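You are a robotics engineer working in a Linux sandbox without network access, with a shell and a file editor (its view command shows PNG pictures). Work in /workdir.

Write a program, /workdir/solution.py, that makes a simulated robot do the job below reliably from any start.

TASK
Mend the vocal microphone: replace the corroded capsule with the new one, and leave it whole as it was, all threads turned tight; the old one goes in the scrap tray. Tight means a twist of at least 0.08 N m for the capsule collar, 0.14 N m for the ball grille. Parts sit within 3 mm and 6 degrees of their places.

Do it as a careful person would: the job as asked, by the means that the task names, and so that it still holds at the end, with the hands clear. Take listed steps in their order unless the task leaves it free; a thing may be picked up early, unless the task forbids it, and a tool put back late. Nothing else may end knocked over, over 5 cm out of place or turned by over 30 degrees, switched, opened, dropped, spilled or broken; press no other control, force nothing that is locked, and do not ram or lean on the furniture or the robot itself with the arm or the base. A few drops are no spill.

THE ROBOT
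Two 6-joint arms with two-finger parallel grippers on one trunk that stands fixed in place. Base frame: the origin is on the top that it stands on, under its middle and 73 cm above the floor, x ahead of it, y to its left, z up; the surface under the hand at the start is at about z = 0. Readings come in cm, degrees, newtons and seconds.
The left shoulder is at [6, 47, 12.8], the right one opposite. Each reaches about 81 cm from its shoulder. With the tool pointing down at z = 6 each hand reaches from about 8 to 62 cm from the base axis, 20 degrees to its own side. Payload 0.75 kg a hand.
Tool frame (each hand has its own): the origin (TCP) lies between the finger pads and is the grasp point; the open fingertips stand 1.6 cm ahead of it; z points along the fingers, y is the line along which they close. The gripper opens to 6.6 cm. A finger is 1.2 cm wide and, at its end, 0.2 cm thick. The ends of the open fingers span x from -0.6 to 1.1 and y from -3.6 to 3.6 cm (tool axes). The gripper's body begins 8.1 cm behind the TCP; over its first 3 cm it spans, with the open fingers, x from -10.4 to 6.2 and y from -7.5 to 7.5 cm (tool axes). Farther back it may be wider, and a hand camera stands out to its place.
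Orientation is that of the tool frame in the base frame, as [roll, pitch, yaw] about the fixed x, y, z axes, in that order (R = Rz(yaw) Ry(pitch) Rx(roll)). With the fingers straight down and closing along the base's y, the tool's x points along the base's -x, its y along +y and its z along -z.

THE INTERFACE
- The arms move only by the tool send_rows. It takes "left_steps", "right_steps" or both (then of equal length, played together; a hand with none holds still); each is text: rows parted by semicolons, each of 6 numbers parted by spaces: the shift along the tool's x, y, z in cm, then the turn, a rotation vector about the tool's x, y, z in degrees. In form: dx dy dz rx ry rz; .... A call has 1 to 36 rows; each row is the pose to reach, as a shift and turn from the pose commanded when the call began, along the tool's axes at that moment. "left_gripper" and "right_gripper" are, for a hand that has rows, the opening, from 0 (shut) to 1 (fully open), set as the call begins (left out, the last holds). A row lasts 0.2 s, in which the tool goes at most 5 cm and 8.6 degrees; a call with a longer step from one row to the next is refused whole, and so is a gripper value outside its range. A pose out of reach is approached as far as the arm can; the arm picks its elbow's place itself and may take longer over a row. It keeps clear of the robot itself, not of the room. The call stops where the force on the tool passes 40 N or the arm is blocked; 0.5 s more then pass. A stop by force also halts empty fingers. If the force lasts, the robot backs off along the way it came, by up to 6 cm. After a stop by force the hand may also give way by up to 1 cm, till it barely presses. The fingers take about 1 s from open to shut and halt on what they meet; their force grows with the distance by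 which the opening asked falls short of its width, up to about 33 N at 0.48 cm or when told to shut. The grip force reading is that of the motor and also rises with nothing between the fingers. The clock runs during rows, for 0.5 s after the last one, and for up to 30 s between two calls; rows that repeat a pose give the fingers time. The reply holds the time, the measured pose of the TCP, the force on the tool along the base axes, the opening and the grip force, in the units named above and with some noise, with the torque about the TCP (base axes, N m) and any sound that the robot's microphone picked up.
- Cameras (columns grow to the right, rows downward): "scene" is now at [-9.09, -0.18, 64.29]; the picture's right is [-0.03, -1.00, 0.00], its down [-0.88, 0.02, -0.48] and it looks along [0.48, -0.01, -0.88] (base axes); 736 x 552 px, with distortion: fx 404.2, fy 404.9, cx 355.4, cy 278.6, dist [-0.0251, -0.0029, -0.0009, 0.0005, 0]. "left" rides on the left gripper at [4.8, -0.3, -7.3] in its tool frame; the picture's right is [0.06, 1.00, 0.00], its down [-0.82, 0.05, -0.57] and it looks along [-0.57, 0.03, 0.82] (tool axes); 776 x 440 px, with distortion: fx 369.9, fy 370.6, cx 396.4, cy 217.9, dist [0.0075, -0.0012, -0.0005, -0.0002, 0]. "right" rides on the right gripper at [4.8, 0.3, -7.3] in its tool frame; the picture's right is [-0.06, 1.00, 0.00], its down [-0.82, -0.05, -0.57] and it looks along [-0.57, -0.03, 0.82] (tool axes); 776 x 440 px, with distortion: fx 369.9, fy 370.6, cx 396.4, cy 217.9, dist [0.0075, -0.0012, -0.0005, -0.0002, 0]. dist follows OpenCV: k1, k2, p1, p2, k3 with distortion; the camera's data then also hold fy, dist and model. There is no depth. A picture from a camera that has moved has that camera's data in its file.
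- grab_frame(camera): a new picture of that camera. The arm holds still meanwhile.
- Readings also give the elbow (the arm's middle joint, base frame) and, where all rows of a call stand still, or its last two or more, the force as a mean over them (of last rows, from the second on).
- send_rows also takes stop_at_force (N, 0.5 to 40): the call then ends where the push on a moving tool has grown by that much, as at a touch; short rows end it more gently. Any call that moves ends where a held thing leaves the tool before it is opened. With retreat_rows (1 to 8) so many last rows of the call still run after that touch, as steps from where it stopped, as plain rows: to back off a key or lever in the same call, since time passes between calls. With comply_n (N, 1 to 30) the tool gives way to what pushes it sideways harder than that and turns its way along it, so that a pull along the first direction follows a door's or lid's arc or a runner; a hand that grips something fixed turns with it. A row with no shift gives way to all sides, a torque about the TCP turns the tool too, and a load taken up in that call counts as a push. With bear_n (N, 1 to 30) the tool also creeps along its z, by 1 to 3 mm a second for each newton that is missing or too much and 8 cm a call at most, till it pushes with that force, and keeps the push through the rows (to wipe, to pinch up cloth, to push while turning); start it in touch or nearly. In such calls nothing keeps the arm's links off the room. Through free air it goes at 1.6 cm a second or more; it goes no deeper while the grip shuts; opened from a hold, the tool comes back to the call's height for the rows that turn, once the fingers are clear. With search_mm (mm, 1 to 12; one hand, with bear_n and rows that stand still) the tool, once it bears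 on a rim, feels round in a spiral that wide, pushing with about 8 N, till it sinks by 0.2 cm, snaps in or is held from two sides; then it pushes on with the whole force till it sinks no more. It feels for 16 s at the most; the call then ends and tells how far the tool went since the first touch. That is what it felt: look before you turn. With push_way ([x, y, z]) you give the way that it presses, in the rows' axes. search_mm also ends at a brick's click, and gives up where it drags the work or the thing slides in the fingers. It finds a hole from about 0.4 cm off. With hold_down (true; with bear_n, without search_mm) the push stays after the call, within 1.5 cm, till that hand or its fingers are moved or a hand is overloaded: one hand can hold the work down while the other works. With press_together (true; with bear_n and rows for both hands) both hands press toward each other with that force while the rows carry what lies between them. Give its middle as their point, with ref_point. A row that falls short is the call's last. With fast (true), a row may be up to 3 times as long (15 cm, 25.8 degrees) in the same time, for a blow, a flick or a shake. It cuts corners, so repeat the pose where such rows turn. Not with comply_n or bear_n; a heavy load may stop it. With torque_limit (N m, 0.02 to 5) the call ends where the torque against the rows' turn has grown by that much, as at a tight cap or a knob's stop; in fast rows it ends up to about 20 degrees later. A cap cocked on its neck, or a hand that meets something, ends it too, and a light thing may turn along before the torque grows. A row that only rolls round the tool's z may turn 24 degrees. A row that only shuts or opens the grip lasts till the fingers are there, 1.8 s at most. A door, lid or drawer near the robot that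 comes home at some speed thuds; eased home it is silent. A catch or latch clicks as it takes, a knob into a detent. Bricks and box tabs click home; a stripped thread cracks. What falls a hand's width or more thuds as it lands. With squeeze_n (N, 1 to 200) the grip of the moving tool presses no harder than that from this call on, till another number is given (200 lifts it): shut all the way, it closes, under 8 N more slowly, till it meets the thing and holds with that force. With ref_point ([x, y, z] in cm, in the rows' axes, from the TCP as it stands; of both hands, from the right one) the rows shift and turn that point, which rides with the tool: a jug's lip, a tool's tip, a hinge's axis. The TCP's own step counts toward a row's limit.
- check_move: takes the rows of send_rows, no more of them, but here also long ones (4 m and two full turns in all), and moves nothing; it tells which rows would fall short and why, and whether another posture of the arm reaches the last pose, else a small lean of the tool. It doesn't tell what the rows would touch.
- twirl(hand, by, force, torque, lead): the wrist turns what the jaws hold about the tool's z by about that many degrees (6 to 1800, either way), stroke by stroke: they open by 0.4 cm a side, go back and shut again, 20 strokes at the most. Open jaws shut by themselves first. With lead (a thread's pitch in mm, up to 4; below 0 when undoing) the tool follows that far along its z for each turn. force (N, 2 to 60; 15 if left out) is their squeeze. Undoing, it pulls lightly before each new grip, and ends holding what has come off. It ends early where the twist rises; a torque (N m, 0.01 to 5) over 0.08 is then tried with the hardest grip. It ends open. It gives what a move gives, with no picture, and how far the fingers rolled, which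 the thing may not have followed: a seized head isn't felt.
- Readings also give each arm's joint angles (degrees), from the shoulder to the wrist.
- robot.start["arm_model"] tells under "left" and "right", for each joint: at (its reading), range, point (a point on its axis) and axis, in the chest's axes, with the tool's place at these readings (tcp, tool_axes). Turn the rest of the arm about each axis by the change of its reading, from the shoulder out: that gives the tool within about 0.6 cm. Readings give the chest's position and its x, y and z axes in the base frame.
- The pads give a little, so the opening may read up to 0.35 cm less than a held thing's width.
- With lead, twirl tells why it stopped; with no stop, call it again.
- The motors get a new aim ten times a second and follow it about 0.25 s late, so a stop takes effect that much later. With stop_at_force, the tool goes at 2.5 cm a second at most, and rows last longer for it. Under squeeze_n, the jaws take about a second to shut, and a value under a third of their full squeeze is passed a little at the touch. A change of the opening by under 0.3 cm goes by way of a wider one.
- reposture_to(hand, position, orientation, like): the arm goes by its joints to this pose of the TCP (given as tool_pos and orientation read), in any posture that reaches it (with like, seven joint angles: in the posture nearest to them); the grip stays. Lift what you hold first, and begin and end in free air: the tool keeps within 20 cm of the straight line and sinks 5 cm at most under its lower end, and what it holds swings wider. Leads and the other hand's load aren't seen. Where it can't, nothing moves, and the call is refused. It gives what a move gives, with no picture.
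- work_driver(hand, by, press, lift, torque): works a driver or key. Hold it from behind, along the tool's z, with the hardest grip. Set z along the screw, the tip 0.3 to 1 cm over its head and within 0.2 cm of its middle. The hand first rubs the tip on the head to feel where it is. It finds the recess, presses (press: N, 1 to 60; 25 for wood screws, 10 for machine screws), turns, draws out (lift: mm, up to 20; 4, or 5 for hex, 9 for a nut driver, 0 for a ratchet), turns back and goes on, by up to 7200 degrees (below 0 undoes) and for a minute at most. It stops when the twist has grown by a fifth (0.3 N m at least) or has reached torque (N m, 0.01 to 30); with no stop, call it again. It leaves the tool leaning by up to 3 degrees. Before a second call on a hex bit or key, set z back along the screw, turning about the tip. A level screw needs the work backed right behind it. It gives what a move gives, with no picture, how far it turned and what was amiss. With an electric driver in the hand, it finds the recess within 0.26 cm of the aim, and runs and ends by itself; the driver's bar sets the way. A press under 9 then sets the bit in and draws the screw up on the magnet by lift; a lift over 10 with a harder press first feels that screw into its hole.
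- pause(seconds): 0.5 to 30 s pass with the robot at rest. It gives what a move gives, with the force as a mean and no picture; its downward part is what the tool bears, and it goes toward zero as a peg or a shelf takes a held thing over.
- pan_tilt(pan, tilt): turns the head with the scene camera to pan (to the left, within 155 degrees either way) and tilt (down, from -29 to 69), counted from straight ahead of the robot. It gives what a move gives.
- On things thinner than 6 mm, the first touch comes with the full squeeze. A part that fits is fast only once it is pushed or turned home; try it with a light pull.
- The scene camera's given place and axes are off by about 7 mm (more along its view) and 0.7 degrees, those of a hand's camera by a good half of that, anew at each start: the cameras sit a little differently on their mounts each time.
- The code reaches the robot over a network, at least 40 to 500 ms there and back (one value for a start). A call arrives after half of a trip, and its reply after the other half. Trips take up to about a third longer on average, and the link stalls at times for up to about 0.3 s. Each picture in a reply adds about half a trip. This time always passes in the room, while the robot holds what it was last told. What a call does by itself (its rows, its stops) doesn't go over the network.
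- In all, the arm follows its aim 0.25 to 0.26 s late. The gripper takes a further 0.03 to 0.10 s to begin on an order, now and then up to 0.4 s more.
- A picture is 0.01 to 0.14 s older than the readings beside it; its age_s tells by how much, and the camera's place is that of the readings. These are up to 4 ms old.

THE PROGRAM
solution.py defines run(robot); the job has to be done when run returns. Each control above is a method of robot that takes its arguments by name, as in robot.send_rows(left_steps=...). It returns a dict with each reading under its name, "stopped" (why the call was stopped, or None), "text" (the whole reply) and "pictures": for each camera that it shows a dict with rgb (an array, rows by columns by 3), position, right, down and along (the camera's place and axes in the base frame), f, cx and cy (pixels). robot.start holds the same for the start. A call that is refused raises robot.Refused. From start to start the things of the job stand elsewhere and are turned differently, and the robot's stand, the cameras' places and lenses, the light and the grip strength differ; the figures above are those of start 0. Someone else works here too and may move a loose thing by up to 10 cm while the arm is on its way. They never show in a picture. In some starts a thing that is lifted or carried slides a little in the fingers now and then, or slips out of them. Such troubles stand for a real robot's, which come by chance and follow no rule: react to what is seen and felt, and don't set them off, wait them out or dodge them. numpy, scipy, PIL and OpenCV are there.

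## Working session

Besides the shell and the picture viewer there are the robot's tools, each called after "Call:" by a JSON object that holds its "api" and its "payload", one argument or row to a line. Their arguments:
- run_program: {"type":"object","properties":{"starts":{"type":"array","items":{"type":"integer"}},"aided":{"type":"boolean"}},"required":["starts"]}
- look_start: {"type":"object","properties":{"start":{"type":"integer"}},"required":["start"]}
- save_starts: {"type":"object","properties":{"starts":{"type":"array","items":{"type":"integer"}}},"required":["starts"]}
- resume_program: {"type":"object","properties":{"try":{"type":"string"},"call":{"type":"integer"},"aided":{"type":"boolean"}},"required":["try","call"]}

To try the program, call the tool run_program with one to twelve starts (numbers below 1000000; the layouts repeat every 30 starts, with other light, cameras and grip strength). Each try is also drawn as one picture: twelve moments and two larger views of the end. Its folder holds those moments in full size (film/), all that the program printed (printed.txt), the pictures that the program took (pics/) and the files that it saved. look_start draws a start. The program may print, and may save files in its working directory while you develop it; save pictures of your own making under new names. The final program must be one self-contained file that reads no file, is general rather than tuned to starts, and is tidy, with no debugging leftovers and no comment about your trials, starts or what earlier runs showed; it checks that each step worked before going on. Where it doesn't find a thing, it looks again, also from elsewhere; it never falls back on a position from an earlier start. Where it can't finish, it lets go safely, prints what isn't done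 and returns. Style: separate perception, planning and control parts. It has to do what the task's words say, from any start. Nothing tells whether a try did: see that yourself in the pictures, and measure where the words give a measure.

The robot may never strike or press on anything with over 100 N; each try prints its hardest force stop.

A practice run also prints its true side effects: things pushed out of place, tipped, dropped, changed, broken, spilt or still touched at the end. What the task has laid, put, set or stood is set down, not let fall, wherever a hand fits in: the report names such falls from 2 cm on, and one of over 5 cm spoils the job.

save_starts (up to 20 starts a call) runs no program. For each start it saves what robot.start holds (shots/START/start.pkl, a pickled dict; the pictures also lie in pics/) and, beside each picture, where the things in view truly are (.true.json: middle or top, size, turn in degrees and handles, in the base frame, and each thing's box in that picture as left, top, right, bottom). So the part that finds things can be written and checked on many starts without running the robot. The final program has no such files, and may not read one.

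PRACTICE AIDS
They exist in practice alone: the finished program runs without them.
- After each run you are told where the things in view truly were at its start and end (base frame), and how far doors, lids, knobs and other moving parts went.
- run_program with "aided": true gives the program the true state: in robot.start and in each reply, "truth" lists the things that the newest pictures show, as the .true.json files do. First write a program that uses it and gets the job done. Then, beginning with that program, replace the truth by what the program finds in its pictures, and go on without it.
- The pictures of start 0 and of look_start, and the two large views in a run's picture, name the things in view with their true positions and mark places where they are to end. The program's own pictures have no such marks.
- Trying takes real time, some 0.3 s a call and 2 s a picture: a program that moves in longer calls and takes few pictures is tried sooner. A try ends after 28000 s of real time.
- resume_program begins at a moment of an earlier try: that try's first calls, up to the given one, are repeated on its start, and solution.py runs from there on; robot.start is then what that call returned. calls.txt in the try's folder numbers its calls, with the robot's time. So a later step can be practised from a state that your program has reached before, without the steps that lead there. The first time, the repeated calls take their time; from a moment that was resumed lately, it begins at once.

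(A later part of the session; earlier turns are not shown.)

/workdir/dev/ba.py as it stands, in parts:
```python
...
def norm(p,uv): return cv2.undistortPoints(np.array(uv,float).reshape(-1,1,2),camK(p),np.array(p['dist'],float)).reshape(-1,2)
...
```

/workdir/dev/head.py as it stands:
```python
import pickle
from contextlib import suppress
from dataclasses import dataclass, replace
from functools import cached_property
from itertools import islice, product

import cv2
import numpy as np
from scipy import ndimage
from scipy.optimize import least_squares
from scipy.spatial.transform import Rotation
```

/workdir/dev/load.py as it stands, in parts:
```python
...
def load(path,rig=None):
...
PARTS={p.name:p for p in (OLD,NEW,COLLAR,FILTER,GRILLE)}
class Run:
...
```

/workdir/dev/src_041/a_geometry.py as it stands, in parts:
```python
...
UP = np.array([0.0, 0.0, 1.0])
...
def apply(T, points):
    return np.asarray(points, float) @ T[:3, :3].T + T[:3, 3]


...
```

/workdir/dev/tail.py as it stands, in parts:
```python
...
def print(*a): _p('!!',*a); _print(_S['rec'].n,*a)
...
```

Call:
{"api": "run_program", "payload": {
  "starts": [600,601,602,603,604,605,606,607,608,609,610,611],
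  "aided": true
}}

```text
start 600: the program ran to its end; ended at 1331 s after 856 calls; force stops 0; side effects: none; picture: runs/047_start600/film.png
truly, at the start (base frame, cm): new capsule middle [20.2, 18.7, 2.0], turned 160.0 degrees; ball grille middle [19.8, 0.0, 15.1], turned -90.0 degrees; scrap tray top [18.8, -13.9, 0.4], turned -82.0 degrees; extra long block middle [40.8, -35.5, 5.3], turned -91.0 degrees; diffuser leaflet middle [56.7, -52.0, 13.3], turned -90.0 degrees; capsule stand middle [16.8, 13.0, 1.3], turned -90.0 degrees; short block middle [32.8, -35.5, 1.5], turned -91.0 degrees; diffuser frame middle [27.3, -52.0, 1.6], turned -90.0 degrees; long block middle [24.8, -35.5, 4.0], turned -83.0 degrees; extra long block middle [32.8, -27.5, 5.3], turned -85.0 degrees; microphone leaflet middle [48.1, 2.4, 13.3], turned -85.0 degrees; short block middle [40.8, -27.5, 1.5], turned -94.0 degrees; long block middle [24.8, -27.5, 4.0], turned -94.0 degrees; medium block middle [24.8, -68.5, 2.8], turned -99.0 degrees; short block middle [16.8, -35.5, 1.5], turned -83.0 degrees; scrap tray middle [18.8, -13.9, 1.4], turned -82.0 degrees
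truly, at the end (base frame, cm): ball grille middle [19.8, 0.0, 15.1], turned -121.0 degrees; corroded capsule middle [18.6, -11.4, 1.4], turned 160.0 degrees; scrap tray top [18.8, -14.0, 0.4], turned -82.0 degrees; capsule stand middle [16.8, 13.0, 1.3], turned -90.0 degrees; extra long block middle [40.8, -35.5, 5.3], turned -91.0 degrees; diffuser leaflet middle [56.7, -52.0, 13.3], turned -90.0 degrees; short block middle [32.8, -35.5, 1.5], turned -91.0 degrees; diffuser frame middle [27.3, -52.0, 1.6], turned -90.0 degrees; long block middle [24.8, -35.5, 4.0], turned -83.0 degrees; extra long block middle [32.8, -27.5, 5.3], turned -85.0 degrees; short block middle [40.8, -27.5, 1.5], turned -94.0 degrees; long block middle [24.8, -27.5, 4.0], turned -94.0 degrees; medium block middle [24.8, -68.5, 2.8], turned -99.0 degrees; short block middle [16.8, -35.5, 1.5], turned -83.0 degrees; microphone leaflet middle [48.1, 2.4, 13.3], turned -85.0 degrees; medium block middle [16.8, -27.5, 2.8], turned -88.0 degrees
344 Setback: the new capsule isn't where it was
417 Setback: the capsule collar isn't where it was
584 Setback: the pop filter isn't where it was
668 Setback: the ball grille isn't where it was
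856 The microphone is mended and the corroded capsule is in the scrap tray.
856 END real 1484s cpu 139s ['new', 'collar', 'filter', 'grille'] True

start 601: the program ran to its end; ended at 1133 s after 767 calls; force stops 0; side effects: none; picture: runs/047_start601/film.png
truly, at the start (base frame, cm): new capsule middle [14.5, 26.0, 2.0], turned 81.0 degrees; ball grille middle [14.8, 5.0, 15.1], turned -90.0 degrees; scrap tray top [16.8, -10.4, 0.4], turned -73.0 degrees; diffuser leaflet middle [51.7, -47.0, 13.3], turned -90.0 degrees; diffuser frame middle [22.3, -47.0, 1.6], turned -90.0 degrees; extra long block middle [35.8, -30.5, 5.3], turned -91.0 degrees; microphone leaflet middle [40.5, 13.5, 13.3], turned -81.0 degrees; long block middle [19.8, -30.5, 4.0], turned -83.0 degrees; short block middle [27.8, -30.5, 1.5], turned -91.0 degrees; medium block middle [19.8, -63.5, 2.8], turned -99.0 degrees; extra long block middle [27.8, -22.5, 5.3], turned -85.0 degrees; long block middle [19.8, -22.5, 4.0], turned -94.0 degrees; short block middle [11.8, -30.5, 1.5], turned -83.0 degrees; capsule stand middle [11.8, 18.0, 1.3], turned -90.0 degrees; short block middle [35.8, -22.5, 1.5], turned -94.0 degrees; medium block middle [11.8, -22.5, 2.8], turned -88.0 degrees
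truly, at the end (base frame, cm): ball grille middle [14.8, 5.0, 15.1], turned 11.0 degrees; corroded capsule middle [17.0, -7.5, 1.4], turned 33.0 degrees; scrap tray top [16.8, -10.3, 0.4], turned -73.0 degrees; capsule stand middle [11.8, 18.0, 1.3], turned -90.0 degrees; microphone leaflet middle [40.5, 13.5, 13.3], turned -81.0 degrees; diffuser leaflet middle [51.7, -47.0, 13.3], turned -90.0 degrees; diffuser frame middle [22.3, -47.0, 1.6], turned -90.0 degrees; extra long block middle [35.8, -30.5, 5.3], turned -91.0 degrees; long block middle [19.8, -30.5, 4.0], turned -83.0 degrees; short block middle [27.8, -30.5, 1.5], turned -91.0 degrees; medium block middle [19.8, -63.5, 2.8], turned -99.0 degrees; extra long block middle [27.8, -22.5, 5.3], turned -85.0 degrees; long block middle [19.8, -22.5, 4.0], turned -94.0 degrees; short block middle [11.8, -30.5, 1.5], turned -83.0 degrees; scrap tray middle [16.8, -10.3, 1.4], turned -73.0 degrees; short block middle [35.8, -22.5, 1.5], turned -94.0 degrees
321 Setback: the new capsule isn't where it was
399 Setback: the capsule collar isn't where it was
547 Setback: the pop filter isn't where it was
607 Setback: the ball grille isn't where it was
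767 The microphone is mended and the corroded capsule is in the scrap tray.
767 END real 1195s cpu 89s ['new', 'collar', 'filter', 'grille'] True

start 602: the program ran to its end; ended at 1265 s after 829 calls; force stops 0; side effects: none; picture: runs/047_start602/film.png
truly, at the start (base frame, cm): new capsule middle [27.3, 12.2, 2.0], turned 9.0 degrees; ball grille middle [19.8, 0.0, 15.1], turned -90.0 degrees; scrap tray top [17.7, -14.0, 0.4], turned -90.0 degrees; extra long block middle [40.8, -35.5, 5.3], turned -91.0 degrees; diffuser leaflet middle [56.7, -52.0, 13.3], turned -90.0 degrees; microphone leaflet middle [41.1, -2.4, 13.3], turned -91.0 degrees; capsule stand middle [16.8, 13.0, 1.3], turned -90.0 degrees; short block middle [32.8, -35.5, 1.5], turned -91.0 degrees; diffuser frame middle [27.3, -52.0, 1.6], turned -90.0 degrees; long block middle [24.8, -35.5, 4.0], turned -83.0 degrees; extra long block middle [32.8, -27.5, 5.3], turned -85.0 degrees; short block middle [40.8, -27.5, 1.5], turned -94.0 degrees; long block middle [24.8, -27.5, 4.0], turned -94.0 degrees; medium block middle [24.8, -68.5, 2.8], turned -99.0 degrees; short block middle [16.8, -35.5, 1.5], turned -83.0 degrees; scrap tray middle [17.7, -14.0, 1.4], turned -90.0 degrees
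truly, at the end (base frame, cm): ball grille middle [19.8, 0.0, 15.1], turned 163.0 degrees; corroded capsule middle [15.9, -11.4, 1.4], turned 176.0 degrees; scrap tray top [17.8, -14.1, 0.4], turned -90.0 degrees; scrap tray middle [17.8, -14.1, 1.4], turned -90.0 degrees; capsule stand middle [16.8, 13.0, 1.3], turned -90.0 degrees; medium block middle [16.8, -27.5, 2.8], turned -88.0 degrees; long block middle [24.8, -27.5, 4.0], turned -94.0 degrees; microphone leaflet middle [42.7, -2.1, 13.3], turned -96.0 degrees; extra long block middle [40.8, -35.5, 5.3], turned -91.0 degrees; diffuser leaflet middle [56.7, -52.0, 13.3], turned -90.0 degrees; extra long block middle [32.8, -27.5, 5.3], turned -85.0 degrees; short block middle [32.8, -35.5, 1.5], turned -91.0 degrees; diffuser frame middle [27.3, -52.0, 1.6], turned -90.0 degrees; long block middle [24.8, -35.5, 4.0], turned -83.0 degrees; short block middle [16.8, -35.5, 1.5], turned -83.0 degrees; short block middle [40.8, -27.5, 1.5], turned -94.0 degrees
256 Setback: something is in the way of the capsule collar
358 Setback: the new capsule isn't where it was
421 Setback: the capsule collar isn't where it was
581 Setback: the pop filter isn't where it was
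647 Setback: the ball grille isn't where it was
829 The microphone is mended and the corroded capsule is in the scrap tray.
829 END real 1352s cpu 102s ['new', 'collar', 'filter', 'grille'] True

start 603: the program ran to its end; ended at 1320 s after 869 calls; force stops 0; side effects: none; picture: runs/047_start603/film.png
truly, at the start (base frame, cm): new capsule middle [26.3, 1.6, 2.0], turned -20.0 degrees; ball grille middle [19.8, 0.0, 15.1], turned -90.0 degrees; scrap tray top [22.3, -13.1, 0.4], turned -67.0 degrees; extra long block middle [40.8, -35.5, 5.3], turned -91.0 degrees; diffuser leaflet middle [56.7, -52.0, 13.3], turned -90.0 degrees; microphone leaflet middle [47.3, -0.1, 13.3], turned -74.0 degrees; short block middle [32.8, -35.5, 1.5], turned -91.0 degrees; diffuser frame middle [27.3, -52.0, 1.6], turned -90.0 degrees; capsule stand middle [16.8, 13.0, 1.3], turned -90.0 degrees; long block middle [24.8, -35.5, 4.0], turned -83.0 degrees; extra long block middle [32.8, -27.5, 5.3], turned -85.0 degrees; short block middle [40.8, -27.5, 1.5], turned -94.0 degrees; long block middle [24.8, -27.5, 4.0], turned -94.0 degrees; scrap tray middle [22.3, -13.1, 1.4], turned -67.0 degrees; medium block middle [24.8, -68.5, 2.8], turned -99.0 degrees; short block middle [16.8, -35.5, 1.5], turned -83.0 degrees
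truly, at the end (base frame, cm): ball grille middle [19.8, 0.0, 15.1], turned -29.0 degrees; corroded capsule middle [22.8, -10.0, 1.4], turned 30.0 degrees; scrap tray top [22.3, -13.1, 0.4], turned -67.0 degrees; capsule stand middle [16.8, 13.0, 1.3], turned -90.0 degrees; extra long block middle [40.8, -35.5, 5.3], turned -91.0 degrees; diffuser leaflet middle [56.7, -52.0, 13.3], turned -90.0 degrees; short block middle [32.8, -35.5, 1.5], turned -91.0 degrees; diffuser frame middle [27.3, -52.0, 1.6], turned -90.0 degrees; long block middle [24.8, -35.5, 4.0], turned -83.0 degrees; extra long block middle [32.8, -27.5, 5.3], turned -85.0 degrees; short block middle [40.8, -27.5, 1.5], turned -94.0 degrees; long block middle [24.8, -27.5, 4.0], turned -94.0 degrees; medium block middle [24.8, -68.5, 2.8], turned -99.0 degrees; short block middle [16.8, -35.5, 1.5], turned -83.0 degrees; medium block middle [16.8, -27.5, 2.8], turned -88.0 degrees; microphone leaflet middle [47.3, -0.1, 13.3], turned -74.0 degrees
345 Setback: the new capsule isn't where it was
431 Setback: the capsule collar isn't where it was
603 Setback: the pop filter isn't where it was
680 Setback: the ball grille isn't where it was
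869 The microphone is mended and the corroded capsule is in the scrap tray.
869 END real 1480s cpu 124s ['new', 'collar', 'filter', 'grille'] True

start 604: the program ran to its end; ended at 1239 s after 814 calls; force stops 0; side effects: none; picture: runs/047_start604/film.png
truly, at the start (base frame, cm): new capsule middle [3.8, 15.9, 2.0], turned -147.0 degrees; ball grille middle [14.8, 5.0, 15.1], turned -90.0 degrees; scrap tray top [12.2, -13.0, 0.4], turned -98.0 degrees; microphone leaflet middle [37.4, 8.4, 13.3], turned -89.0 degrees; diffuser leaflet middle [51.7, -47.0, 13.3], turned -90.0 degrees; diffuser frame middle [22.3, -47.0, 1.6], turned -90.0 degrees; extra long block middle [35.8, -30.5, 5.3], turned -91.0 degrees; long block middle [19.8, -30.5, 4.0], turned -83.0 degrees; short block middle [27.8, -30.5, 1.5], turned -91.0 degrees; capsule stand middle [11.8, 18.0, 1.3], turned -90.0 degrees; medium block middle [19.8, -63.5, 2.8], turned -99.0 degrees; extra long block middle [27.8, -22.5, 5.3], turned -85.0 degrees; long block middle [19.8, -22.5, 4.0], turned -94.0 degrees; short block middle [11.8, -30.5, 1.5], turned -83.0 degrees; short block middle [35.8, -22.5, 1.5], turned -94.0 degrees; medium block middle [11.8, -22.5, 2.8], turned -88.0 degrees
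truly, at the end (base frame, cm): ball grille middle [14.8, 5.0, 15.1], turned -58.0 degrees; corroded capsule middle [12.1, -10.4, 1.4], turned 158.0 degrees; scrap tray top [12.2, -13.0, 0.4], turned -98.0 degrees; capsule stand middle [11.8, 18.0, 1.3], turned -90.0 degrees; microphone leaflet middle [37.4, 8.4, 13.3], turned -89.0 degrees; diffuser leaflet middle [51.7, -47.0, 13.3], turned -90.0 degrees; diffuser frame middle [22.3, -47.0, 1.6], turned -90.0 degrees; extra long block middle [35.8, -30.5, 5.3], turned -91.0 degrees; long block middle [19.8, -30.5, 4.0], turned -83.0 degrees; short block middle [27.8, -30.5, 1.5], turned -91.0 degrees; medium block middle [19.8, -63.5, 2.8], turned -99.0 degrees; extra long block middle [27.8, -22.5, 5.3], turned -85.0 degrees; long block middle [19.8, -22.5, 4.0], turned -94.0 degrees; short block middle [11.8, -30.5, 1.5], turned -83.0 degrees; short block middle [35.8, -22.5, 1.5], turned -94.0 degrees; scrap tray middle [12.2, -13.0, 1.4], turned -98.0 degrees
334 Setback: the new capsule isn't where it was
411 Setback: the capsule collar isn't where it was
566 Setback: the pop filter isn't where it was
635 Setback: the ball grille isn't where it was
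814 The microphone is mended and the corroded capsule is in the scrap tray.
814 END real 1317s cpu 108s ['new', 'collar', 'filter', 'grille'] True

start 605: the program ran to its end; ended at 1170 s after 835 calls; force stops 0; side effects: none; picture: runs/047_start605/film.png
truly, at the start (base frame, cm): new capsule middle [20.0, 7.8, 2.0], turned 36.0 degrees; ball grille middle [19.8, 0.0, 15.1], turned -90.0 degrees; scrap tray top [24.0, -10.5, 0.4], turned -77.0 degrees; microphone leaflet middle [48.1, 10.2, 13.3], turned -70.0 degrees; long block middle [24.8, -35.5, 4.0], turned -83.0 degrees; extra long block middle [40.8, -35.5, 5.3], turned -91.0 degrees; diffuser frame middle [27.3, -52.0, 1.6], turned -90.0 degrees; capsule stand middle [16.8, 13.0, 1.3], turned -90.0 degrees; short block middle [32.8, -35.5, 1.5], turned -91.0 degrees; extra long block middle [32.8, -27.5, 5.3], turned -85.0 degrees; long block middle [24.8, -27.5, 4.0], turned -94.0 degrees; short block middle [16.8, -35.5, 1.5], turned -83.0 degrees; diffuser leaflet middle [56.7, -52.0, 13.3], turned -90.0 degrees; scrap tray middle [24.0, -10.5, 1.4], turned -77.0 degrees; medium block middle [16.8, -27.5, 2.8], turned -88.0 degrees; short block middle [40.8, -27.5, 1.5], turned -94.0 degrees
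truly, at the end (base frame, cm): ball grille middle [19.8, 0.0, 15.1], turned 179.0 degrees; corroded capsule middle [21.6, -8.7, 1.4], turned -163.0 degrees; scrap tray top [24.0, -10.6, 0.4], turned -77.0 degrees; capsule stand middle [16.8, 13.0, 1.3], turned -90.0 degrees; long block middle [24.8, -35.5, 4.0], turned -83.0 degrees; extra long block middle [40.8, -35.5, 5.3], turned -91.0 degrees; diffuser frame middle [27.3, -52.0, 1.6], turned -90.0 degrees; short block middle [32.8, -35.5, 1.5], turned -91.0 degrees; extra long block middle [32.8, -27.5, 5.3], turned -85.0 degrees; long block middle [24.8, -27.5, 4.0], turned -94.0 degrees; short block middle [16.8, -35.5, 1.5], turned -83.0 degrees; diffuser leaflet middle [56.7, -52.0, 13.3], turned -90.0 degrees; microphone leaflet middle [48.1, 10.2, 13.3], turned -70.0 degrees; medium block middle [16.8, -27.5, 2.8], turned -88.0 degrees; short block middle [40.8, -27.5, 1.5], turned -94.0 degrees; scrap tray middle [24.0, -10.6, 1.4], turned -77.0 degrees
317 Setback: the new capsule isn't where it was
393 Setback: the capsule collar isn't where it was
572 Setback: the pop filter isn't where it was
653 Setback: the ball grille isn't where it was
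835 The microphone is mended and the corroded capsule is in the scrap tray.
835 END real 1252s cpu 89s ['new', 'collar', 'filter', 'grille'] True

start 606: the program ran to its end; ended at 1395 s after 885 calls; force stops 0; side effects: none; picture: runs/047_start606/film.png
truly, at the start (base frame, cm): new capsule middle [19.1, 19.0, 2.0], turned 78.0 degrees; ball grille middle [14.8, 5.0, 15.1], turned -90.0 degrees; scrap tray top [10.4, -12.3, 0.4], turned -72.0 degrees; diffuser leaflet middle [51.7, -47.0, 13.3], turned -90.0 degrees; extra long block middle [35.8, -30.5, 5.3], turned -91.0 degrees; microphone leaflet middle [46.7, 9.6, 13.3], turned -76.0 degrees; diffuser frame middle [22.3, -47.0, 1.6], turned -90.0 degrees; capsule stand middle [11.8, 18.0, 1.3], turned -90.0 degrees; short block middle [27.8, -30.5, 1.5], turned -91.0 degrees; long block middle [19.8, -30.5, 4.0], turned -83.0 degrees; extra long block middle [27.8, -22.5, 5.3], turned -85.0 degrees; medium block middle [19.8, -63.5, 2.8], turned -99.0 degrees; short block middle [35.8, -22.5, 1.5], turned -94.0 degrees; long block middle [19.8, -22.5, 4.0], turned -94.0 degrees; short block middle [11.8, -30.5, 1.5], turned -83.0 degrees
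truly, at the end (base frame, cm): ball grille middle [14.8, 5.0, 15.1], turned -178.0 degrees; corroded capsule middle [12.7, -9.2, 1.4], turned 8.0 degrees; scrap tray top [10.5, -12.3, 0.4], turned -72.0 degrees; diffuser leaflet middle [51.7, -47.0, 13.3], turned -90.0 degrees; capsule stand middle [11.8, 18.0, 1.3], turned -90.0 degrees; extra long block middle [35.8, -30.5, 5.3], turned -91.0 degrees; diffuser frame middle [22.3, -47.0, 1.6], turned -90.0 degrees; short block middle [27.8, -30.5, 1.5], turned -91.0 degrees; microphone leaflet middle [46.7, 9.6, 13.3], turned -76.0 degrees; long block middle [19.8, -30.5, 4.0], turned -83.0 degrees; extra long block middle [27.8, -22.5, 5.3], turned -85.0 degrees; medium block middle [19.8, -63.5, 2.8], turned -99.0 degrees; short block middle [35.8, -22.5, 1.5], turned -94.0 degrees; long block middle [19.8, -22.5, 4.0], turned -94.0 degrees; scrap tray middle [10.5, -12.3, 1.4], turned -72.0 degrees; short block middle [11.8, -30.5, 1.5], turned -83.0 degrees
339 Setback: the new capsule isn't where it was
415 Setback: the capsule collar isn't where it was
611 Setback: the pop filter isn't where it was
675 Setback: the ball grille isn't where it was
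885 The microphone is mended and the corroded capsule is in the scrap tray.
885 END real 1579s cpu 181s ['new', 'collar', 'filter', 'grille'] True

start 607: the program ran to its end; ended at 1257 s after 841 calls; force stops 0; side effects: none; picture: runs/047_start607/film.png
truly, at the start (base frame, cm): new capsule middle [12.6, 16.5, 2.0], turned 77.0 degrees; ball grille middle [19.8, 0.0, 15.1], turned -90.0 degrees; scrap tray top [24.0, -10.9, 0.4], turned -54.0 degrees; extra long block middle [40.8, -35.5, 5.3], turned -91.0 degrees; diffuser leaflet middle [56.7, -52.0, 13.3], turned -90.0 degrees; short block middle [32.8, -35.5, 1.5], turned -91.0 degrees; diffuser frame middle [27.3, -52.0, 1.6], turned -90.0 degrees; microphone leaflet middle [49.1, 1.5, 13.3], turned -92.0 degrees; long block middle [24.8, -35.5, 4.0], turned -83.0 degrees; extra long block middle [32.8, -27.5, 5.3], turned -85.0 degrees; capsule stand middle [16.8, 13.0, 1.3], turned -90.0 degrees; short block middle [40.8, -27.5, 1.5], turned -94.0 degrees; long block middle [24.8, -27.5, 4.0], turned -94.0 degrees; medium block middle [24.8, -68.5, 2.8], turned -99.0 degrees; short block middle [16.8, -35.5, 1.5], turned -83.0 degrees; medium block middle [16.8, -27.5, 2.8], turned -88.0 degrees
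truly, at the end (base frame, cm): ball grille middle [19.8, 0.0, 15.1], turned 104.0 degrees; corroded capsule middle [24.3, -8.3, 1.4], turned 158.0 degrees; scrap tray top [24.0, -10.9, 0.4], turned -54.0 degrees; capsule stand middle [16.8, 13.0, 1.3], turned -90.0 degrees; extra long block middle [40.8, -35.5, 5.3], turned -91.0 degrees; diffuser leaflet middle [56.7, -52.0, 13.3], turned -90.0 degrees; short block middle [32.8, -35.5, 1.5], turned -91.0 degrees; diffuser frame middle [27.3, -52.0, 1.6], turned -90.0 degrees; long block middle [24.8, -35.5, 4.0], turned -83.0 degrees; extra long block middle [32.8, -27.5, 5.3], turned -85.0 degrees; short block middle [40.8, -27.5, 1.5], turned -94.0 degrees; long block middle [24.8, -27.5, 4.0], turned -94.0 degrees; medium block middle [24.8, -68.5, 2.8], turned -99.0 degrees; short block middle [16.8, -35.5, 1.5], turned -83.0 degrees; medium block middle [16.8, -27.5, 2.8], turned -88.0 degrees; microphone leaflet middle [49.1, 1.5, 13.3], turned -92.0 degrees
340 Setback: the new capsule isn't where it was
419 Setback: the capsule collar isn't where it was
592 Setback: the pop filter isn't where it was
662 Setback: the ball grille isn't where it was
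841 The microphone is mended and the corroded capsule is in the scrap tray.
841 END real 1447s cpu 127s ['new', 'collar', 'filter', 'grille'] True

start 608: the program ran to its end; ended at 1508 s after 798 calls; force stops 0; side effects: none; picture: runs/047_start608/film.png
truly, at the start (base frame, cm): new capsule middle [16.3, 17.1, 2.0], turned 74.0 degrees; ball grille middle [19.8, 10.0, 15.1], turned -90.0 degrees; scrap tray top [12.6, -1.2, 0.4], turned -65.0 degrees; diffuser frame middle [27.3, -42.0, 1.6], turned -90.0 degrees; medium block middle [24.8, -58.5, 2.8], turned -99.0 degrees; diffuser leaflet middle [56.7, -42.0, 13.3], turned -90.0 degrees; capsule stand middle [16.8, 23.0, 1.3], turned -90.0 degrees; long block middle [24.8, -25.5, 4.0], turned -83.0 degrees; extra long block middle [40.8, -25.5, 5.3], turned -91.0 degrees; short block middle [32.8, -25.5, 1.5], turned -91.0 degrees; microphone leaflet middle [42.6, 9.9, 13.3], turned -90.0 degrees; short block middle [16.8, -25.5, 1.5], turned -83.0 degrees; extra long block middle [32.8, -17.5, 5.3], turned -85.0 degrees; long block middle [24.8, -17.5, 4.0], turned -94.0 degrees; medium block middle [16.8, -17.5, 2.8], turned -88.0 degrees; short block middle [40.8, -17.5, 1.5], turned -94.0 degrees
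truly, at the end (base frame, cm): ball grille middle [19.8, 10.0, 15.1], turned 2.0 degrees; corroded capsule middle [12.6, -1.1, 2.4], turned -90.0 degrees; scrap tray top [12.6, -1.1, 0.4], turned -65.0 degrees; capsule stand middle [16.8, 23.0, 1.3], turned -90.0 degrees; diffuser frame middle [27.3, -42.0, 1.6], turned -90.0 degrees; microphone leaflet middle [42.6, 9.9, 13.3], turned -90.0 degrees; medium block middle [24.8, -58.5, 2.8], turned -99.0 degrees; scrap tray middle [12.6, -1.1, 1.4], turned -65.0 degrees; diffuser leaflet middle [56.7, -42.0, 13.3], turned -90.0 degrees; long block middle [24.8, -25.5, 4.0], turned -83.0 degrees; extra long block middle [40.8, -25.5, 5.3], turned -91.0 degrees; short block middle [32.8, -25.5, 1.5], turned -91.0 degrees; short block middle [16.8, -25.5, 1.5], turned -83.0 degrees; extra long block middle [32.8, -17.5, 5.3], turned -85.0 degrees; long block middle [24.8, -17.5, 4.0], turned -94.0 degrees; medium block middle [16.8, -17.5, 2.8], turned -88.0 degrees
333 Setback: the new capsule isn't where it was
413 Setback: the capsule collar isn't where it was
578 Setback: the pop filter isn't where it was
641 Setback: the ball grille isn't where it was
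798 The microphone is mended and the corroded capsule is in the scrap tray.
798 END real 1469s cpu 92s ['new', 'collar', 'filter', 'grille'] True

start 609: the program ran to its end; ended at 1372 s after 812 calls; force stops 0; side effects: none; picture: runs/047_start609/film.png
truly, at the start (base frame, cm): new capsule middle [18.0, 25.7, 2.0], turned -86.0 degrees; ball grille middle [14.8, 5.0, 15.1], turned -90.0 degrees; scrap tray top [14.3, -9.2, 0.4], turned -84.0 degrees; diffuser leaflet middle [51.7, -47.0, 13.3], turned -90.0 degrees; extra long block middle [35.8, -30.5, 5.3], turned -91.0 degrees; diffuser frame middle [22.3, -47.0, 1.6], turned -90.0 degrees; short block middle [27.8, -30.5, 1.5], turned -91.0 degrees; microphone leaflet middle [41.1, 8.3, 13.3], turned -87.0 degrees; long block middle [19.8, -30.5, 4.0], turned -83.0 degrees; extra long block middle [27.8, -22.5, 5.3], turned -85.0 degrees; short block middle [35.8, -22.5, 1.5], turned -94.0 degrees; capsule stand middle [11.8, 18.0, 1.3], turned -90.0 degrees; long block middle [19.8, -22.5, 4.0], turned -94.0 degrees; short block middle [11.8, -30.5, 1.5], turned -83.0 degrees
truly, at the end (base frame, cm): ball grille middle [14.8, 5.0, 15.1], turned -43.0 degrees; corroded capsule middle [14.4, -10.0, 2.4], turned -90.0 degrees; scrap tray top [14.3, -9.3, 0.4], turned -84.0 degrees; diffuser leaflet middle [51.7, -47.0, 13.3], turned -90.0 degrees; capsule stand middle [11.8, 18.0, 1.3], turned -90.0 degrees; extra long block middle [35.8, -30.5, 5.3], turned -91.0 degrees; microphone leaflet middle [41.1, 8.3, 13.3], turned -87.0 degrees; diffuser frame middle [22.3, -47.0, 1.6], turned -90.0 degrees; short block middle [27.8, -30.5, 1.5], turned -91.0 degrees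; long block middle [19.8, -30.5, 4.0], turned -83.0 degrees; extra long block middle [27.8, -22.5, 5.3], turned -85.0 degrees; medium block middle [19.8, -63.5, 2.8], turned -99.0 degrees; short block middle [35.8, -22.5, 1.5], turned -94.0 degrees; scrap tray middle [14.3, -9.3, 1.4], turned -84.0 degrees; long block middle [19.8, -22.5, 4.0], turned -94.0 degrees; short block middle [11.8, -30.5, 1.5], turned -83.0 degrees
339 Setback: the new capsule isn't where it was
418 Setback: the capsule collar isn't where it was
584 Setback: the pop filter isn't where it was
654 Setback: the ball grille isn't where it was
812 The microphone is mended and the corroded capsule is in the scrap tray.
812 END real 1524s cpu 124s ['new', 'collar', 'filter', 'grille'] True

start 610: the program ran to its end; ended at 1233 s after 799 calls; force stops 0; side effects: none; picture: runs/047_start610/film.png
truly, at the start (base frame, cm): new capsule middle [27.1, 7.6, 2.0], turned 25.0 degrees; ball grille middle [19.8, 0.0, 15.1], turned -90.0 degrees; scrap tray top [23.1, -12.6, 0.4], turned 138.0 degrees; extra long block middle [40.8, -35.5, 5.3], turned -91.0 degrees; diffuser leaflet middle [56.7, -52.0, 13.3], turned -90.0 degrees; capsule stand middle [16.8, 13.0, 1.3], turned -90.0 degrees; microphone leaflet middle [45.1, -1.8, 13.3], turned -89.0 degrees; short block middle [32.8, -35.5, 1.5], turned -91.0 degrees; diffuser frame middle [27.3, -52.0, 1.6], turned -90.0 degrees; long block middle [24.8, -35.5, 4.0], turned -83.0 degrees; extra long block middle [32.8, -27.5, 5.3], turned -85.0 degrees; short block middle [40.8, -27.5, 1.5], turned -94.0 degrees; long block middle [24.8, -27.5, 4.0], turned -94.0 degrees; scrap tray middle [23.1, -12.6, 1.4],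 turned 138.0 degrees; short block middle [16.8, -35.5, 1.5], turned -83.0 degrees; medium block middle [16.8, -27.5, 2.8], turned -88.0 degrees
truly, at the end (base frame, cm): ball grille middle [19.8, 0.0, 15.1], turned -179.0 degrees; corroded capsule middle [22.7, -9.8, 1.4], turned 34.0 degrees; scrap tray top [23.1, -12.9, 0.4], turned 139.0 degrees; capsule stand middle [16.8, 13.0, 1.3], turned -90.0 degrees; extra long block middle [40.8, -35.5, 5.3], turned -91.0 degrees; diffuser leaflet middle [56.7, -52.0, 13.3], turned -90.0 degrees; short block middle [32.8, -35.5, 1.5], turned -91.0 degrees; diffuser frame middle [27.3, -52.0, 1.6], turned -90.0 degrees; long block middle [24.8, -35.5, 4.0], turned -83.0 degrees; extra long block middle [32.8, -27.5, 5.3], turned -85.0 degrees; short block middle [40.8, -27.5, 1.5], turned -94.0 degrees; long block middle [24.8, -27.5, 4.0], turned -94.0 degrees; short block middle [16.8, -35.5, 1.5], turned -83.0 degrees; medium block middle [16.8, -27.5, 2.8], turned -88.0 degrees; microphone leaflet middle [45.1, -1.8, 13.3], turned -89.0 degrees; scrap tray middle [23.1, -12.9, 1.4], turned 139.0 degrees
333 Setback: the new capsule isn't where it was
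407 Setback: the capsule collar isn't where it was
538 Setback: the pop filter isn't where it was
615 Setback: the ball grille isn't where it was
799 The microphone is mended and the corroded capsule is in the scrap tray.
799 END real 1314s cpu 94s ['new', 'collar', 'filter', 'grille'] True

start 611: the program ran to its end; ended at 1172 s after 798 calls; force stops 0; side effects: none; picture: runs/047_start611/film.png
truly, at the start (base frame, cm): new capsule middle [20.0, 28.4, 2.0], turned -58.0 degrees; ball grille middle [19.8, 10.0, 15.1], turned -90.0 degrees; scrap tray top [28.5, 10.7, 0.4], turned 89.0 degrees; diffuser leaflet middle [56.7, -42.0, 13.3], turned -90.0 degrees; diffuser frame middle [27.3, -42.0, 1.6], turned -90.0 degrees; extra long block middle [40.8, -25.5, 5.3], turned -91.0 degrees; capsule stand middle [16.8, 23.0, 1.3], turned -90.0 degrees; short block middle [32.8, -25.5, 1.5], turned -91.0 degrees; long block middle [24.8, -25.5, 4.0], turned -83.0 degrees; microphone leaflet middle [47.3, 18.7, 13.3], turned -84.0 degrees; extra long block middle [32.8, -17.5, 5.3], turned -85.0 degrees; short block middle [40.8, -17.5, 1.5], turned -94.0 degrees; scrap tray middle [28.5, 10.7, 1.4], turned 89.0 degrees; long block middle [24.8, -17.5, 4.0], turned -94.0 degrees; short block middle [16.8, -25.5, 1.5], turned -83.0 degrees
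truly, at the end (base frame, cm): ball grille middle [19.8, 10.0, 15.1], turned -12.0 degrees; corroded capsule middle [28.7, 10.6, 2.4], turned -60.0 degrees; scrap tray top [28.5, 10.7, 0.4], turned 89.0 degrees; capsule stand middle [16.8, 23.0, 1.3], turned -90.0 degrees; diffuser leaflet middle [56.7, -42.0, 13.3], turned -90.0 degrees; scrap tray middle [28.5, 10.7, 1.4], turned 89.0 degrees; diffuser frame middle [27.3, -42.0, 1.6], turned -90.0 degrees; extra long block middle [40.8, -25.5, 5.3], turned -91.0 degrees; microphone leaflet middle [47.3, 18.7, 13.3], turned -84.0 degrees; short block middle [32.8, -25.5, 1.5], turned -91.0 degrees; long block middle [24.8, -25.5, 4.0], turned -83.0 degrees; extra long block middle [32.8, -17.5, 5.3], turned -85.0 degrees; short block middle [40.8, -17.5, 1.5], turned -94.0 degrees; long block middle [24.8, -17.5, 4.0], turned -94.0 degrees; short block middle [16.8, -25.5, 1.5], turned -83.0 degrees; medium block middle [16.8, -17.5, 2.8], turned -88.0 degrees
326 Setback: the new capsule isn't where it was
400 Setback: the capsule collar isn't where it was
563 Setback: the pop filter isn't where it was
650 Setback: the ball grille isn't where it was
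798 The microphone is mended and the corroded capsule is in the scrap tray.
798 END real 1296s cpu 98s ['new', 'collar', 'filter', 'grille'] True
```

```bash
cd /workdir; grep -n -v "creep.*True" runs/047_start602/trace.txt | cut -c1-220 | sed -n 1,50p; cat > dev/t_sp.py <<'E'
exec(open('/workdir/dev/load.py').read())
for f in sorted(glob.glob(sys.argv[1]+'*/log.pkl')):
    L=pickle.load(open(f,'rb')); out=''
    for x in L['fits']:
        p=PARTS[x['part']]
        if x['kind']=='spots' and not x['local']:
            t=x['true']; d=[np.linalg.norm(s-t[0][:2]) for s in x['spots']] if t else []
            out+=' [%s%d rank %s]'%(x['part'].split()[-1][:3],len(x['views']),next((i for i,e in enumerate(d) if e<2.5),'-'))
        if x['kind']=='find_resting':
            e=np.linalg.norm(apply(x['pose'],UP*p.shape.height/2)-x['true'][0]) if x['true'] else 99
            out+=' %s%s%.2f'%(x['part'].split()[-1][:3],'+' if e<1 else '-',x['support'])
    print(f.split('/')[1][-3:],out)
E
python3 dev/t_sp.py runs/047
```

```text
1:   0 sweep 0
2:  30 mic [20.18 -0.14] errors [-0.18  0.4   0.28 -2.05  1.55 -0.03  0.46 -0.19  0.25  0.13  0.04] tray [ 18.25 -14.  ] stand [array([17., 13.])] new [27.5 12. ]
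3:  30 find new
4:  30  _inspect new [27.5 12. ]
5:  36   spots new 3 [array([27.5, 12. ])] true [27.53 12.34]
6:  36   find_resting new [27.69 12.05 -0.02]z[0. 0. 1.] sup 0.74 err[ 0.17 -0.29 -0.04] tilt 0/0 5.6s
7:  36 take grille
8:  36  unscrew grille 12.20
10:  82    settle [-0.05  0.04 -0.04  0.13  0.12  0.15] n 7
13: 107   find_held grille [ 0.39 -0.07  3.35]z[-0. -0. -1.] sup 0.70 err[ 0.01 -0.22  0.05] tilt 0/0 0.4s
14: 107 park grille@[ 0.39 -0.07  3.35]z[-0. -0. -1.]
15: 107  parking -> [24. 20.  0.]z[0. 0. 1.] 0.1s
16: 107  set_down [24. 20.  0.]z[0. 0. 1.]
17: 109   find_held grille [ 0.33 -0.1   3.35]z[ 0.01  0.   -1.  ] sup 0.69 err[ 0.23 -0.27  0.02] tilt 1/0 0.4s
19: 118    creep 4.02->2.85 False err [ 0.05 -0.07  0.57] F [ 0.2 -0.9  7.1] n 3
21: 127 take filter
22: 127  pick filter [20.18 -0.14 14.45]z[0. 0. 1.]
23: 129   find_again filter [20.17 -0.14 14.44]z[0. 0. 1.] sup 0.76 err[ 0.06 -0.23 -0.01] tilt 0/0 0.1s
27: 154   find_held filter [ 0.56 -0.08  1.73]z[-0. -0. -1.] sup 0.75 err[ 0.02 -0.28 -0.07] tilt 0/0 0.2s
28: 154 park filter@[ 0.56 -0.08  1.73]z[-0. -0. -1.]
29: 154  parking -> [ 8. 17.  0.]z[0. 0. 1.] 0.1s
30: 154  set_down [ 8. 17.  0.]z[0. 0. 1.]
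31: 156   find_held filter [ 0.55 -0.08  1.74]z[-0. -0. -1.] sup 0.79 err[ 0.16 -0.14  0.05] tilt 0/0 0.2s
33: 166    creep 2.45->1.24 False err [ 0.01 -0.02  0.53] F [-0.2  2.8 18.3] n 4
35: 175 take collar
36: 175  unscrew collar 13.15
40: 250   find_held collar [ 0.35 -0.08  1.81]z[ 0.  0. -1.] sup 0.76 err[ 0.1  -0.26  0.04] tilt 0/0 0.2s
41: 250 park collar@[ 0.35 -0.08  1.81]z[ 0.  0. -1.]
42: 250  parking -> [15. 23.  0.]z[0. 0. 1.] 0.0s
43: 250  set_down [15. 23.  0.]z[0. 0. 1.]
44: 252   find_held collar [ 0.34 -0.07  1.81]z[ 0.   -0.01 -1.  ] sup 0.77 err[ 0.31 -0.2  -0.04] tilt 1/0 0.2s
45: 254    creep 5.80->2.51 False err [-0.05 -0.26  2.96] F [-1.7 -2.1 11.7] n 1
47: 256 !! Setback: something is in the way of the capsule collar
48: 256 recover
49: 257 park collar@[ 0.34 -0.07  1.81]z[ 0.   -0.01 -1.  ]
50: 257  parking -> [31. 26.  0.]z[0. 0. 1.] 0.1s
51: 257  set_down [31. 26.  0.]z[0. 0. 1.]
52: 259   find_held collar [ 0.34 -0.07  1.79]z[ 0.   -0.01 -1.  ] sup 0.75 err[ 0.34 -0.33 -0.01] tilt 1/1 0.2s
54: 268    creep 2.41->1.29 False err [0.03 0.02 0.58] F [-1.7  1.7 11. ] n 3
56: 277 take corroded
57: 277  find_tray
58: 281  pick corroded [20.18 -0.14 12.5 ]z[0. 0. 1.]
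59: 283   find_again corroded [20.15 -0.13 12.48]z[0. 0. 1.] sup 0.79 err[ 0.05 -0.22 -0.04] tilt 0/0 0.1s
61: 297   SOUND ['heard: pop']
64: 305   find_held corroded [ 0.52 -0.05  3.4 ]z[ 0.01 -0.01 -1.  ] sup 0.71 err[ 0.1  -0.23  0.  ] tilt 1/0 0.2s
65: 305 scrap corroded@[ 0.52 -0.05  3.4 ]z[ 0.01 -0.01 -1.  ]
66: 305  set_down [ 18.24 -14.89   0.55]z[-0.09  0.33  0.94]
67: 307   find_held corroded [ 0.51 -0.03  3.46]z[-0.01 -0.01 -1.  ] sup 0.69 err[-0.03 -0.25 -0.06] tilt 18/19 0.1s
69: 320    creep 4.73->3.47 False err [ 0.   -0.18  0.39] F [ 0.5 -2.9  6.3] n 5
71: 330  check_scrap
600  cap+0.75 [cap3 rank 0] cap+0.75 [col3 rank 1] col-0.27 col+0.75 [fil3 rank 0] fil+0.73 gri-0.22 [gri3 rank 0] gri+0.63
601  cap+0.77 [cap3 rank 0] cap+0.75 col+0.72 col-0.43 fil+0.78 gri+0.54
602  cap+0.74 cap+0.72 [col3 rank 1] col+0.69 fil+0.81 [gri3 rank 0] gri+0.59
603  cap+0.75 [cap3 rank 0] cap+0.71 [col3 rank 0] col+0.71 [fil3 rank 0] fil+0.74 gri+0.49 [gri3 rank 0] gri+0.52
604  cap+0.72 [cap3 rank 0] cap+0.73 [col3 rank 0] col+0.72 fil+0.76 gri+0.56
605  cap+0.75 [cap3 rank 0] cap+0.74 [col3 rank 1] col+0.73 fil+0.79 gri+0.57
606  cap+0.69 [cap3 rank 0] cap+0.67 [col3 rank -] [col11 rank 0] col+0.66 fil+0.71 [gri3 rank 0] gri+0.49 [gri11 rank 0] gri+0.50
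607  cap+0.68 [cap3 rank 0] cap+0.72 [col3 rank 1] col-0.42 col+0.70 fil+0.74 gri-0.16 [gri3 rank 0] gri+0.63
608  cap+0.67 [cap3 rank 0] cap+0.68 [col3 rank 0] col+0.67 fil+0.67 gri+0.50
609  cap+0.66 [cap3 rank 0] cap+0.70 [col3 rank 0] col+0.65 fil+0.76 gri+0.50 gri-0.14
610  cap+0.70 [cap3 rank 0] cap+0.72 col+0.63 [fil3 rank 0] fil+0.70 [gri3 rank 0] gri+0.52
611  cap+0.75 [cap3 rank 0] cap+0.72 col-0.05 col-0.04 [col3 rank 1] col+0.74 [fil3 rank 0] fil+0.76 gri+0.57
```

View /workdir/runs/047_start602/film.png

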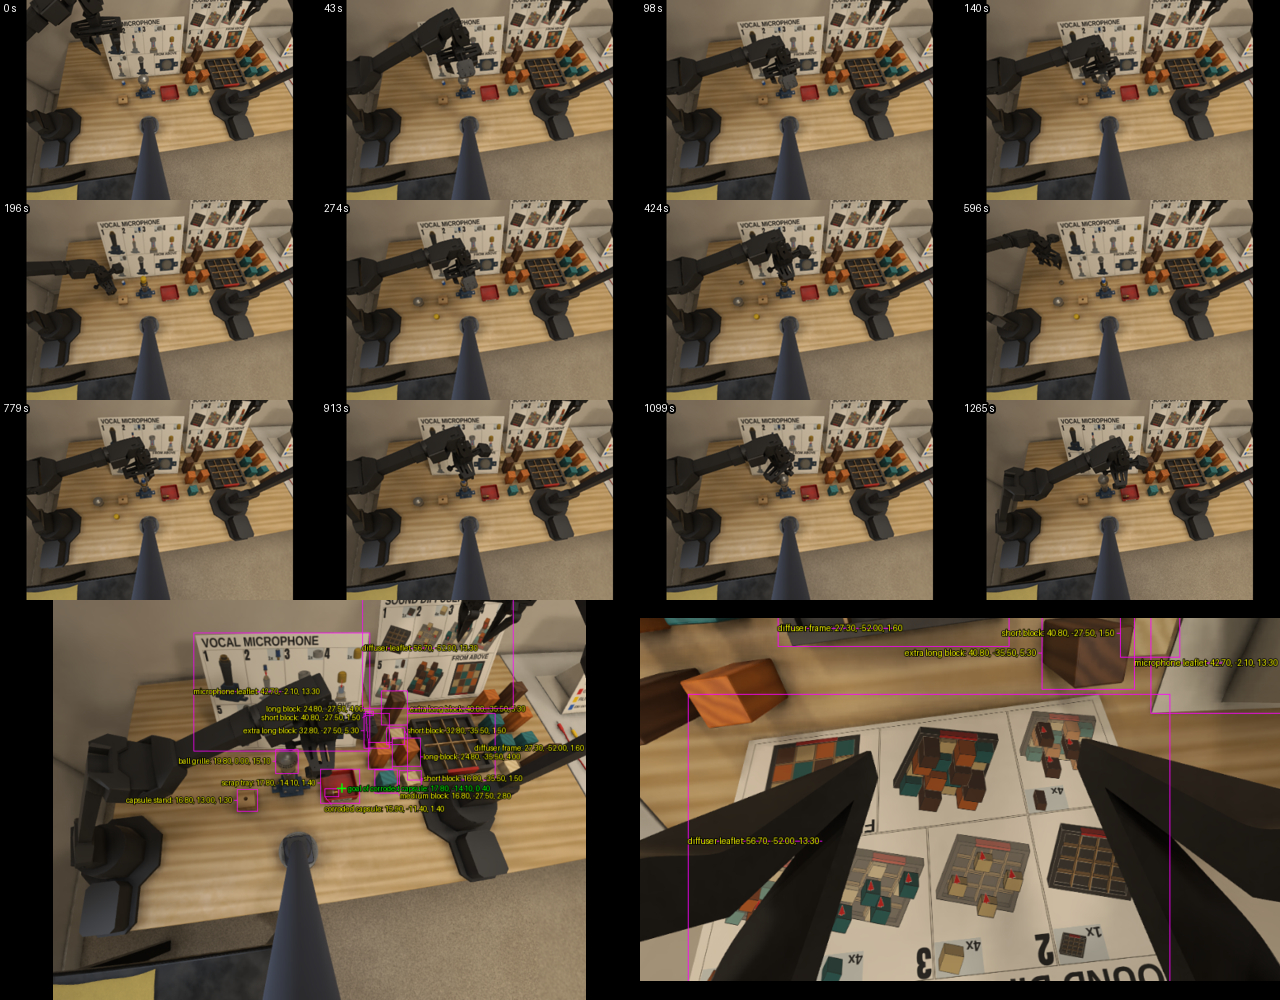

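```bash
cd /workdir; cat > /tmp/t.py <<'E'
exec(open('/workdir/dev/load.py').read())
for f in sorted(glob.glob('runs/047*/log.pkl')+glob.glob('runs/040*/log.pkl')):
    L=pickle.load(open(f,'rb')); last=None; lc=0
    for v in L['views']:
        t=v['truth'].get('microphone leaflet')
        if t:
            c=np.array(t['centre'])
            if last is not None and np.abs(c-last).max()>0.05: print(f,lc,v['call'],last,c)
            last=c; lc=v['call']
R=Run('runs/047_start602')
for l in R.L['log']:
    if 250<=l[0]<=257: print(l[0],l[3],l[4],l[5],l[6],l[11])
E
python3 /tmp/t.py
```

```text
runs/047_start602/log.pkl 428 430 [41.1 -2.4 13.3] [42.7 -2.1 13.3]
251 [15.09, 23.29, 6.8] [179.7, -1.8, 103.3] [69.4, -9.3, 0.0, 132.9, -0.6, 58.2, -7.0] [0.2, -1.4, 2.2] [72.71 28.56 54.31 -0.07 99.08 85.87]
253 [15.18, 23.22, 5.9] [-179.8, -1.9, 103.1] [68.9, -7.9, 0.0, 133.5, -0.1, 56.3, -7.9] [0.4, -0.5, 3.2] [ 69.34  -8.69 133.19  -0.38  58.14  -7.34]
254 [15.02, 22.9, 5.55] [-179.6, -1.1, 103.0] [69.2, -7.5, 0.0, 133.9, 0.3, 54.8, -8.0] [-1.7, -2.1, 11.7] [ 68.84  -7.25 133.82   0.43  56.31  -8.26]
255 [14.94, 23.17, 6.13] [-179.5, -2.4, 103.6] [69.2, -7.9, 0.0, 133.0, 0.3, 57.5, -7.3] [0.4, -0.7, -4.2] [ 68.69  -6.27 134.42   0.6   54.83  -8.41]
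256 [14.96, 23.19, 6.92] [-179.6, -2.2, 103.5] [69.2, -9.0, 0.0, 132.4, 0.2, 59.0, -7.4] [-0.6, 0.0, -5.0] [ 69.06  -8.19 132.55   0.52  57.51  -7.91]
257 [14.99, 23.15, 6.99] [-179.6, -2.1, 103.4] [69.2, -9.1, 0.0, 132.3, 0.2, 59.0, -7.5] [0.0, 0.1, -4.7] [ 68.84  -9.28 131.97   0.49  58.99  -8.41]
```

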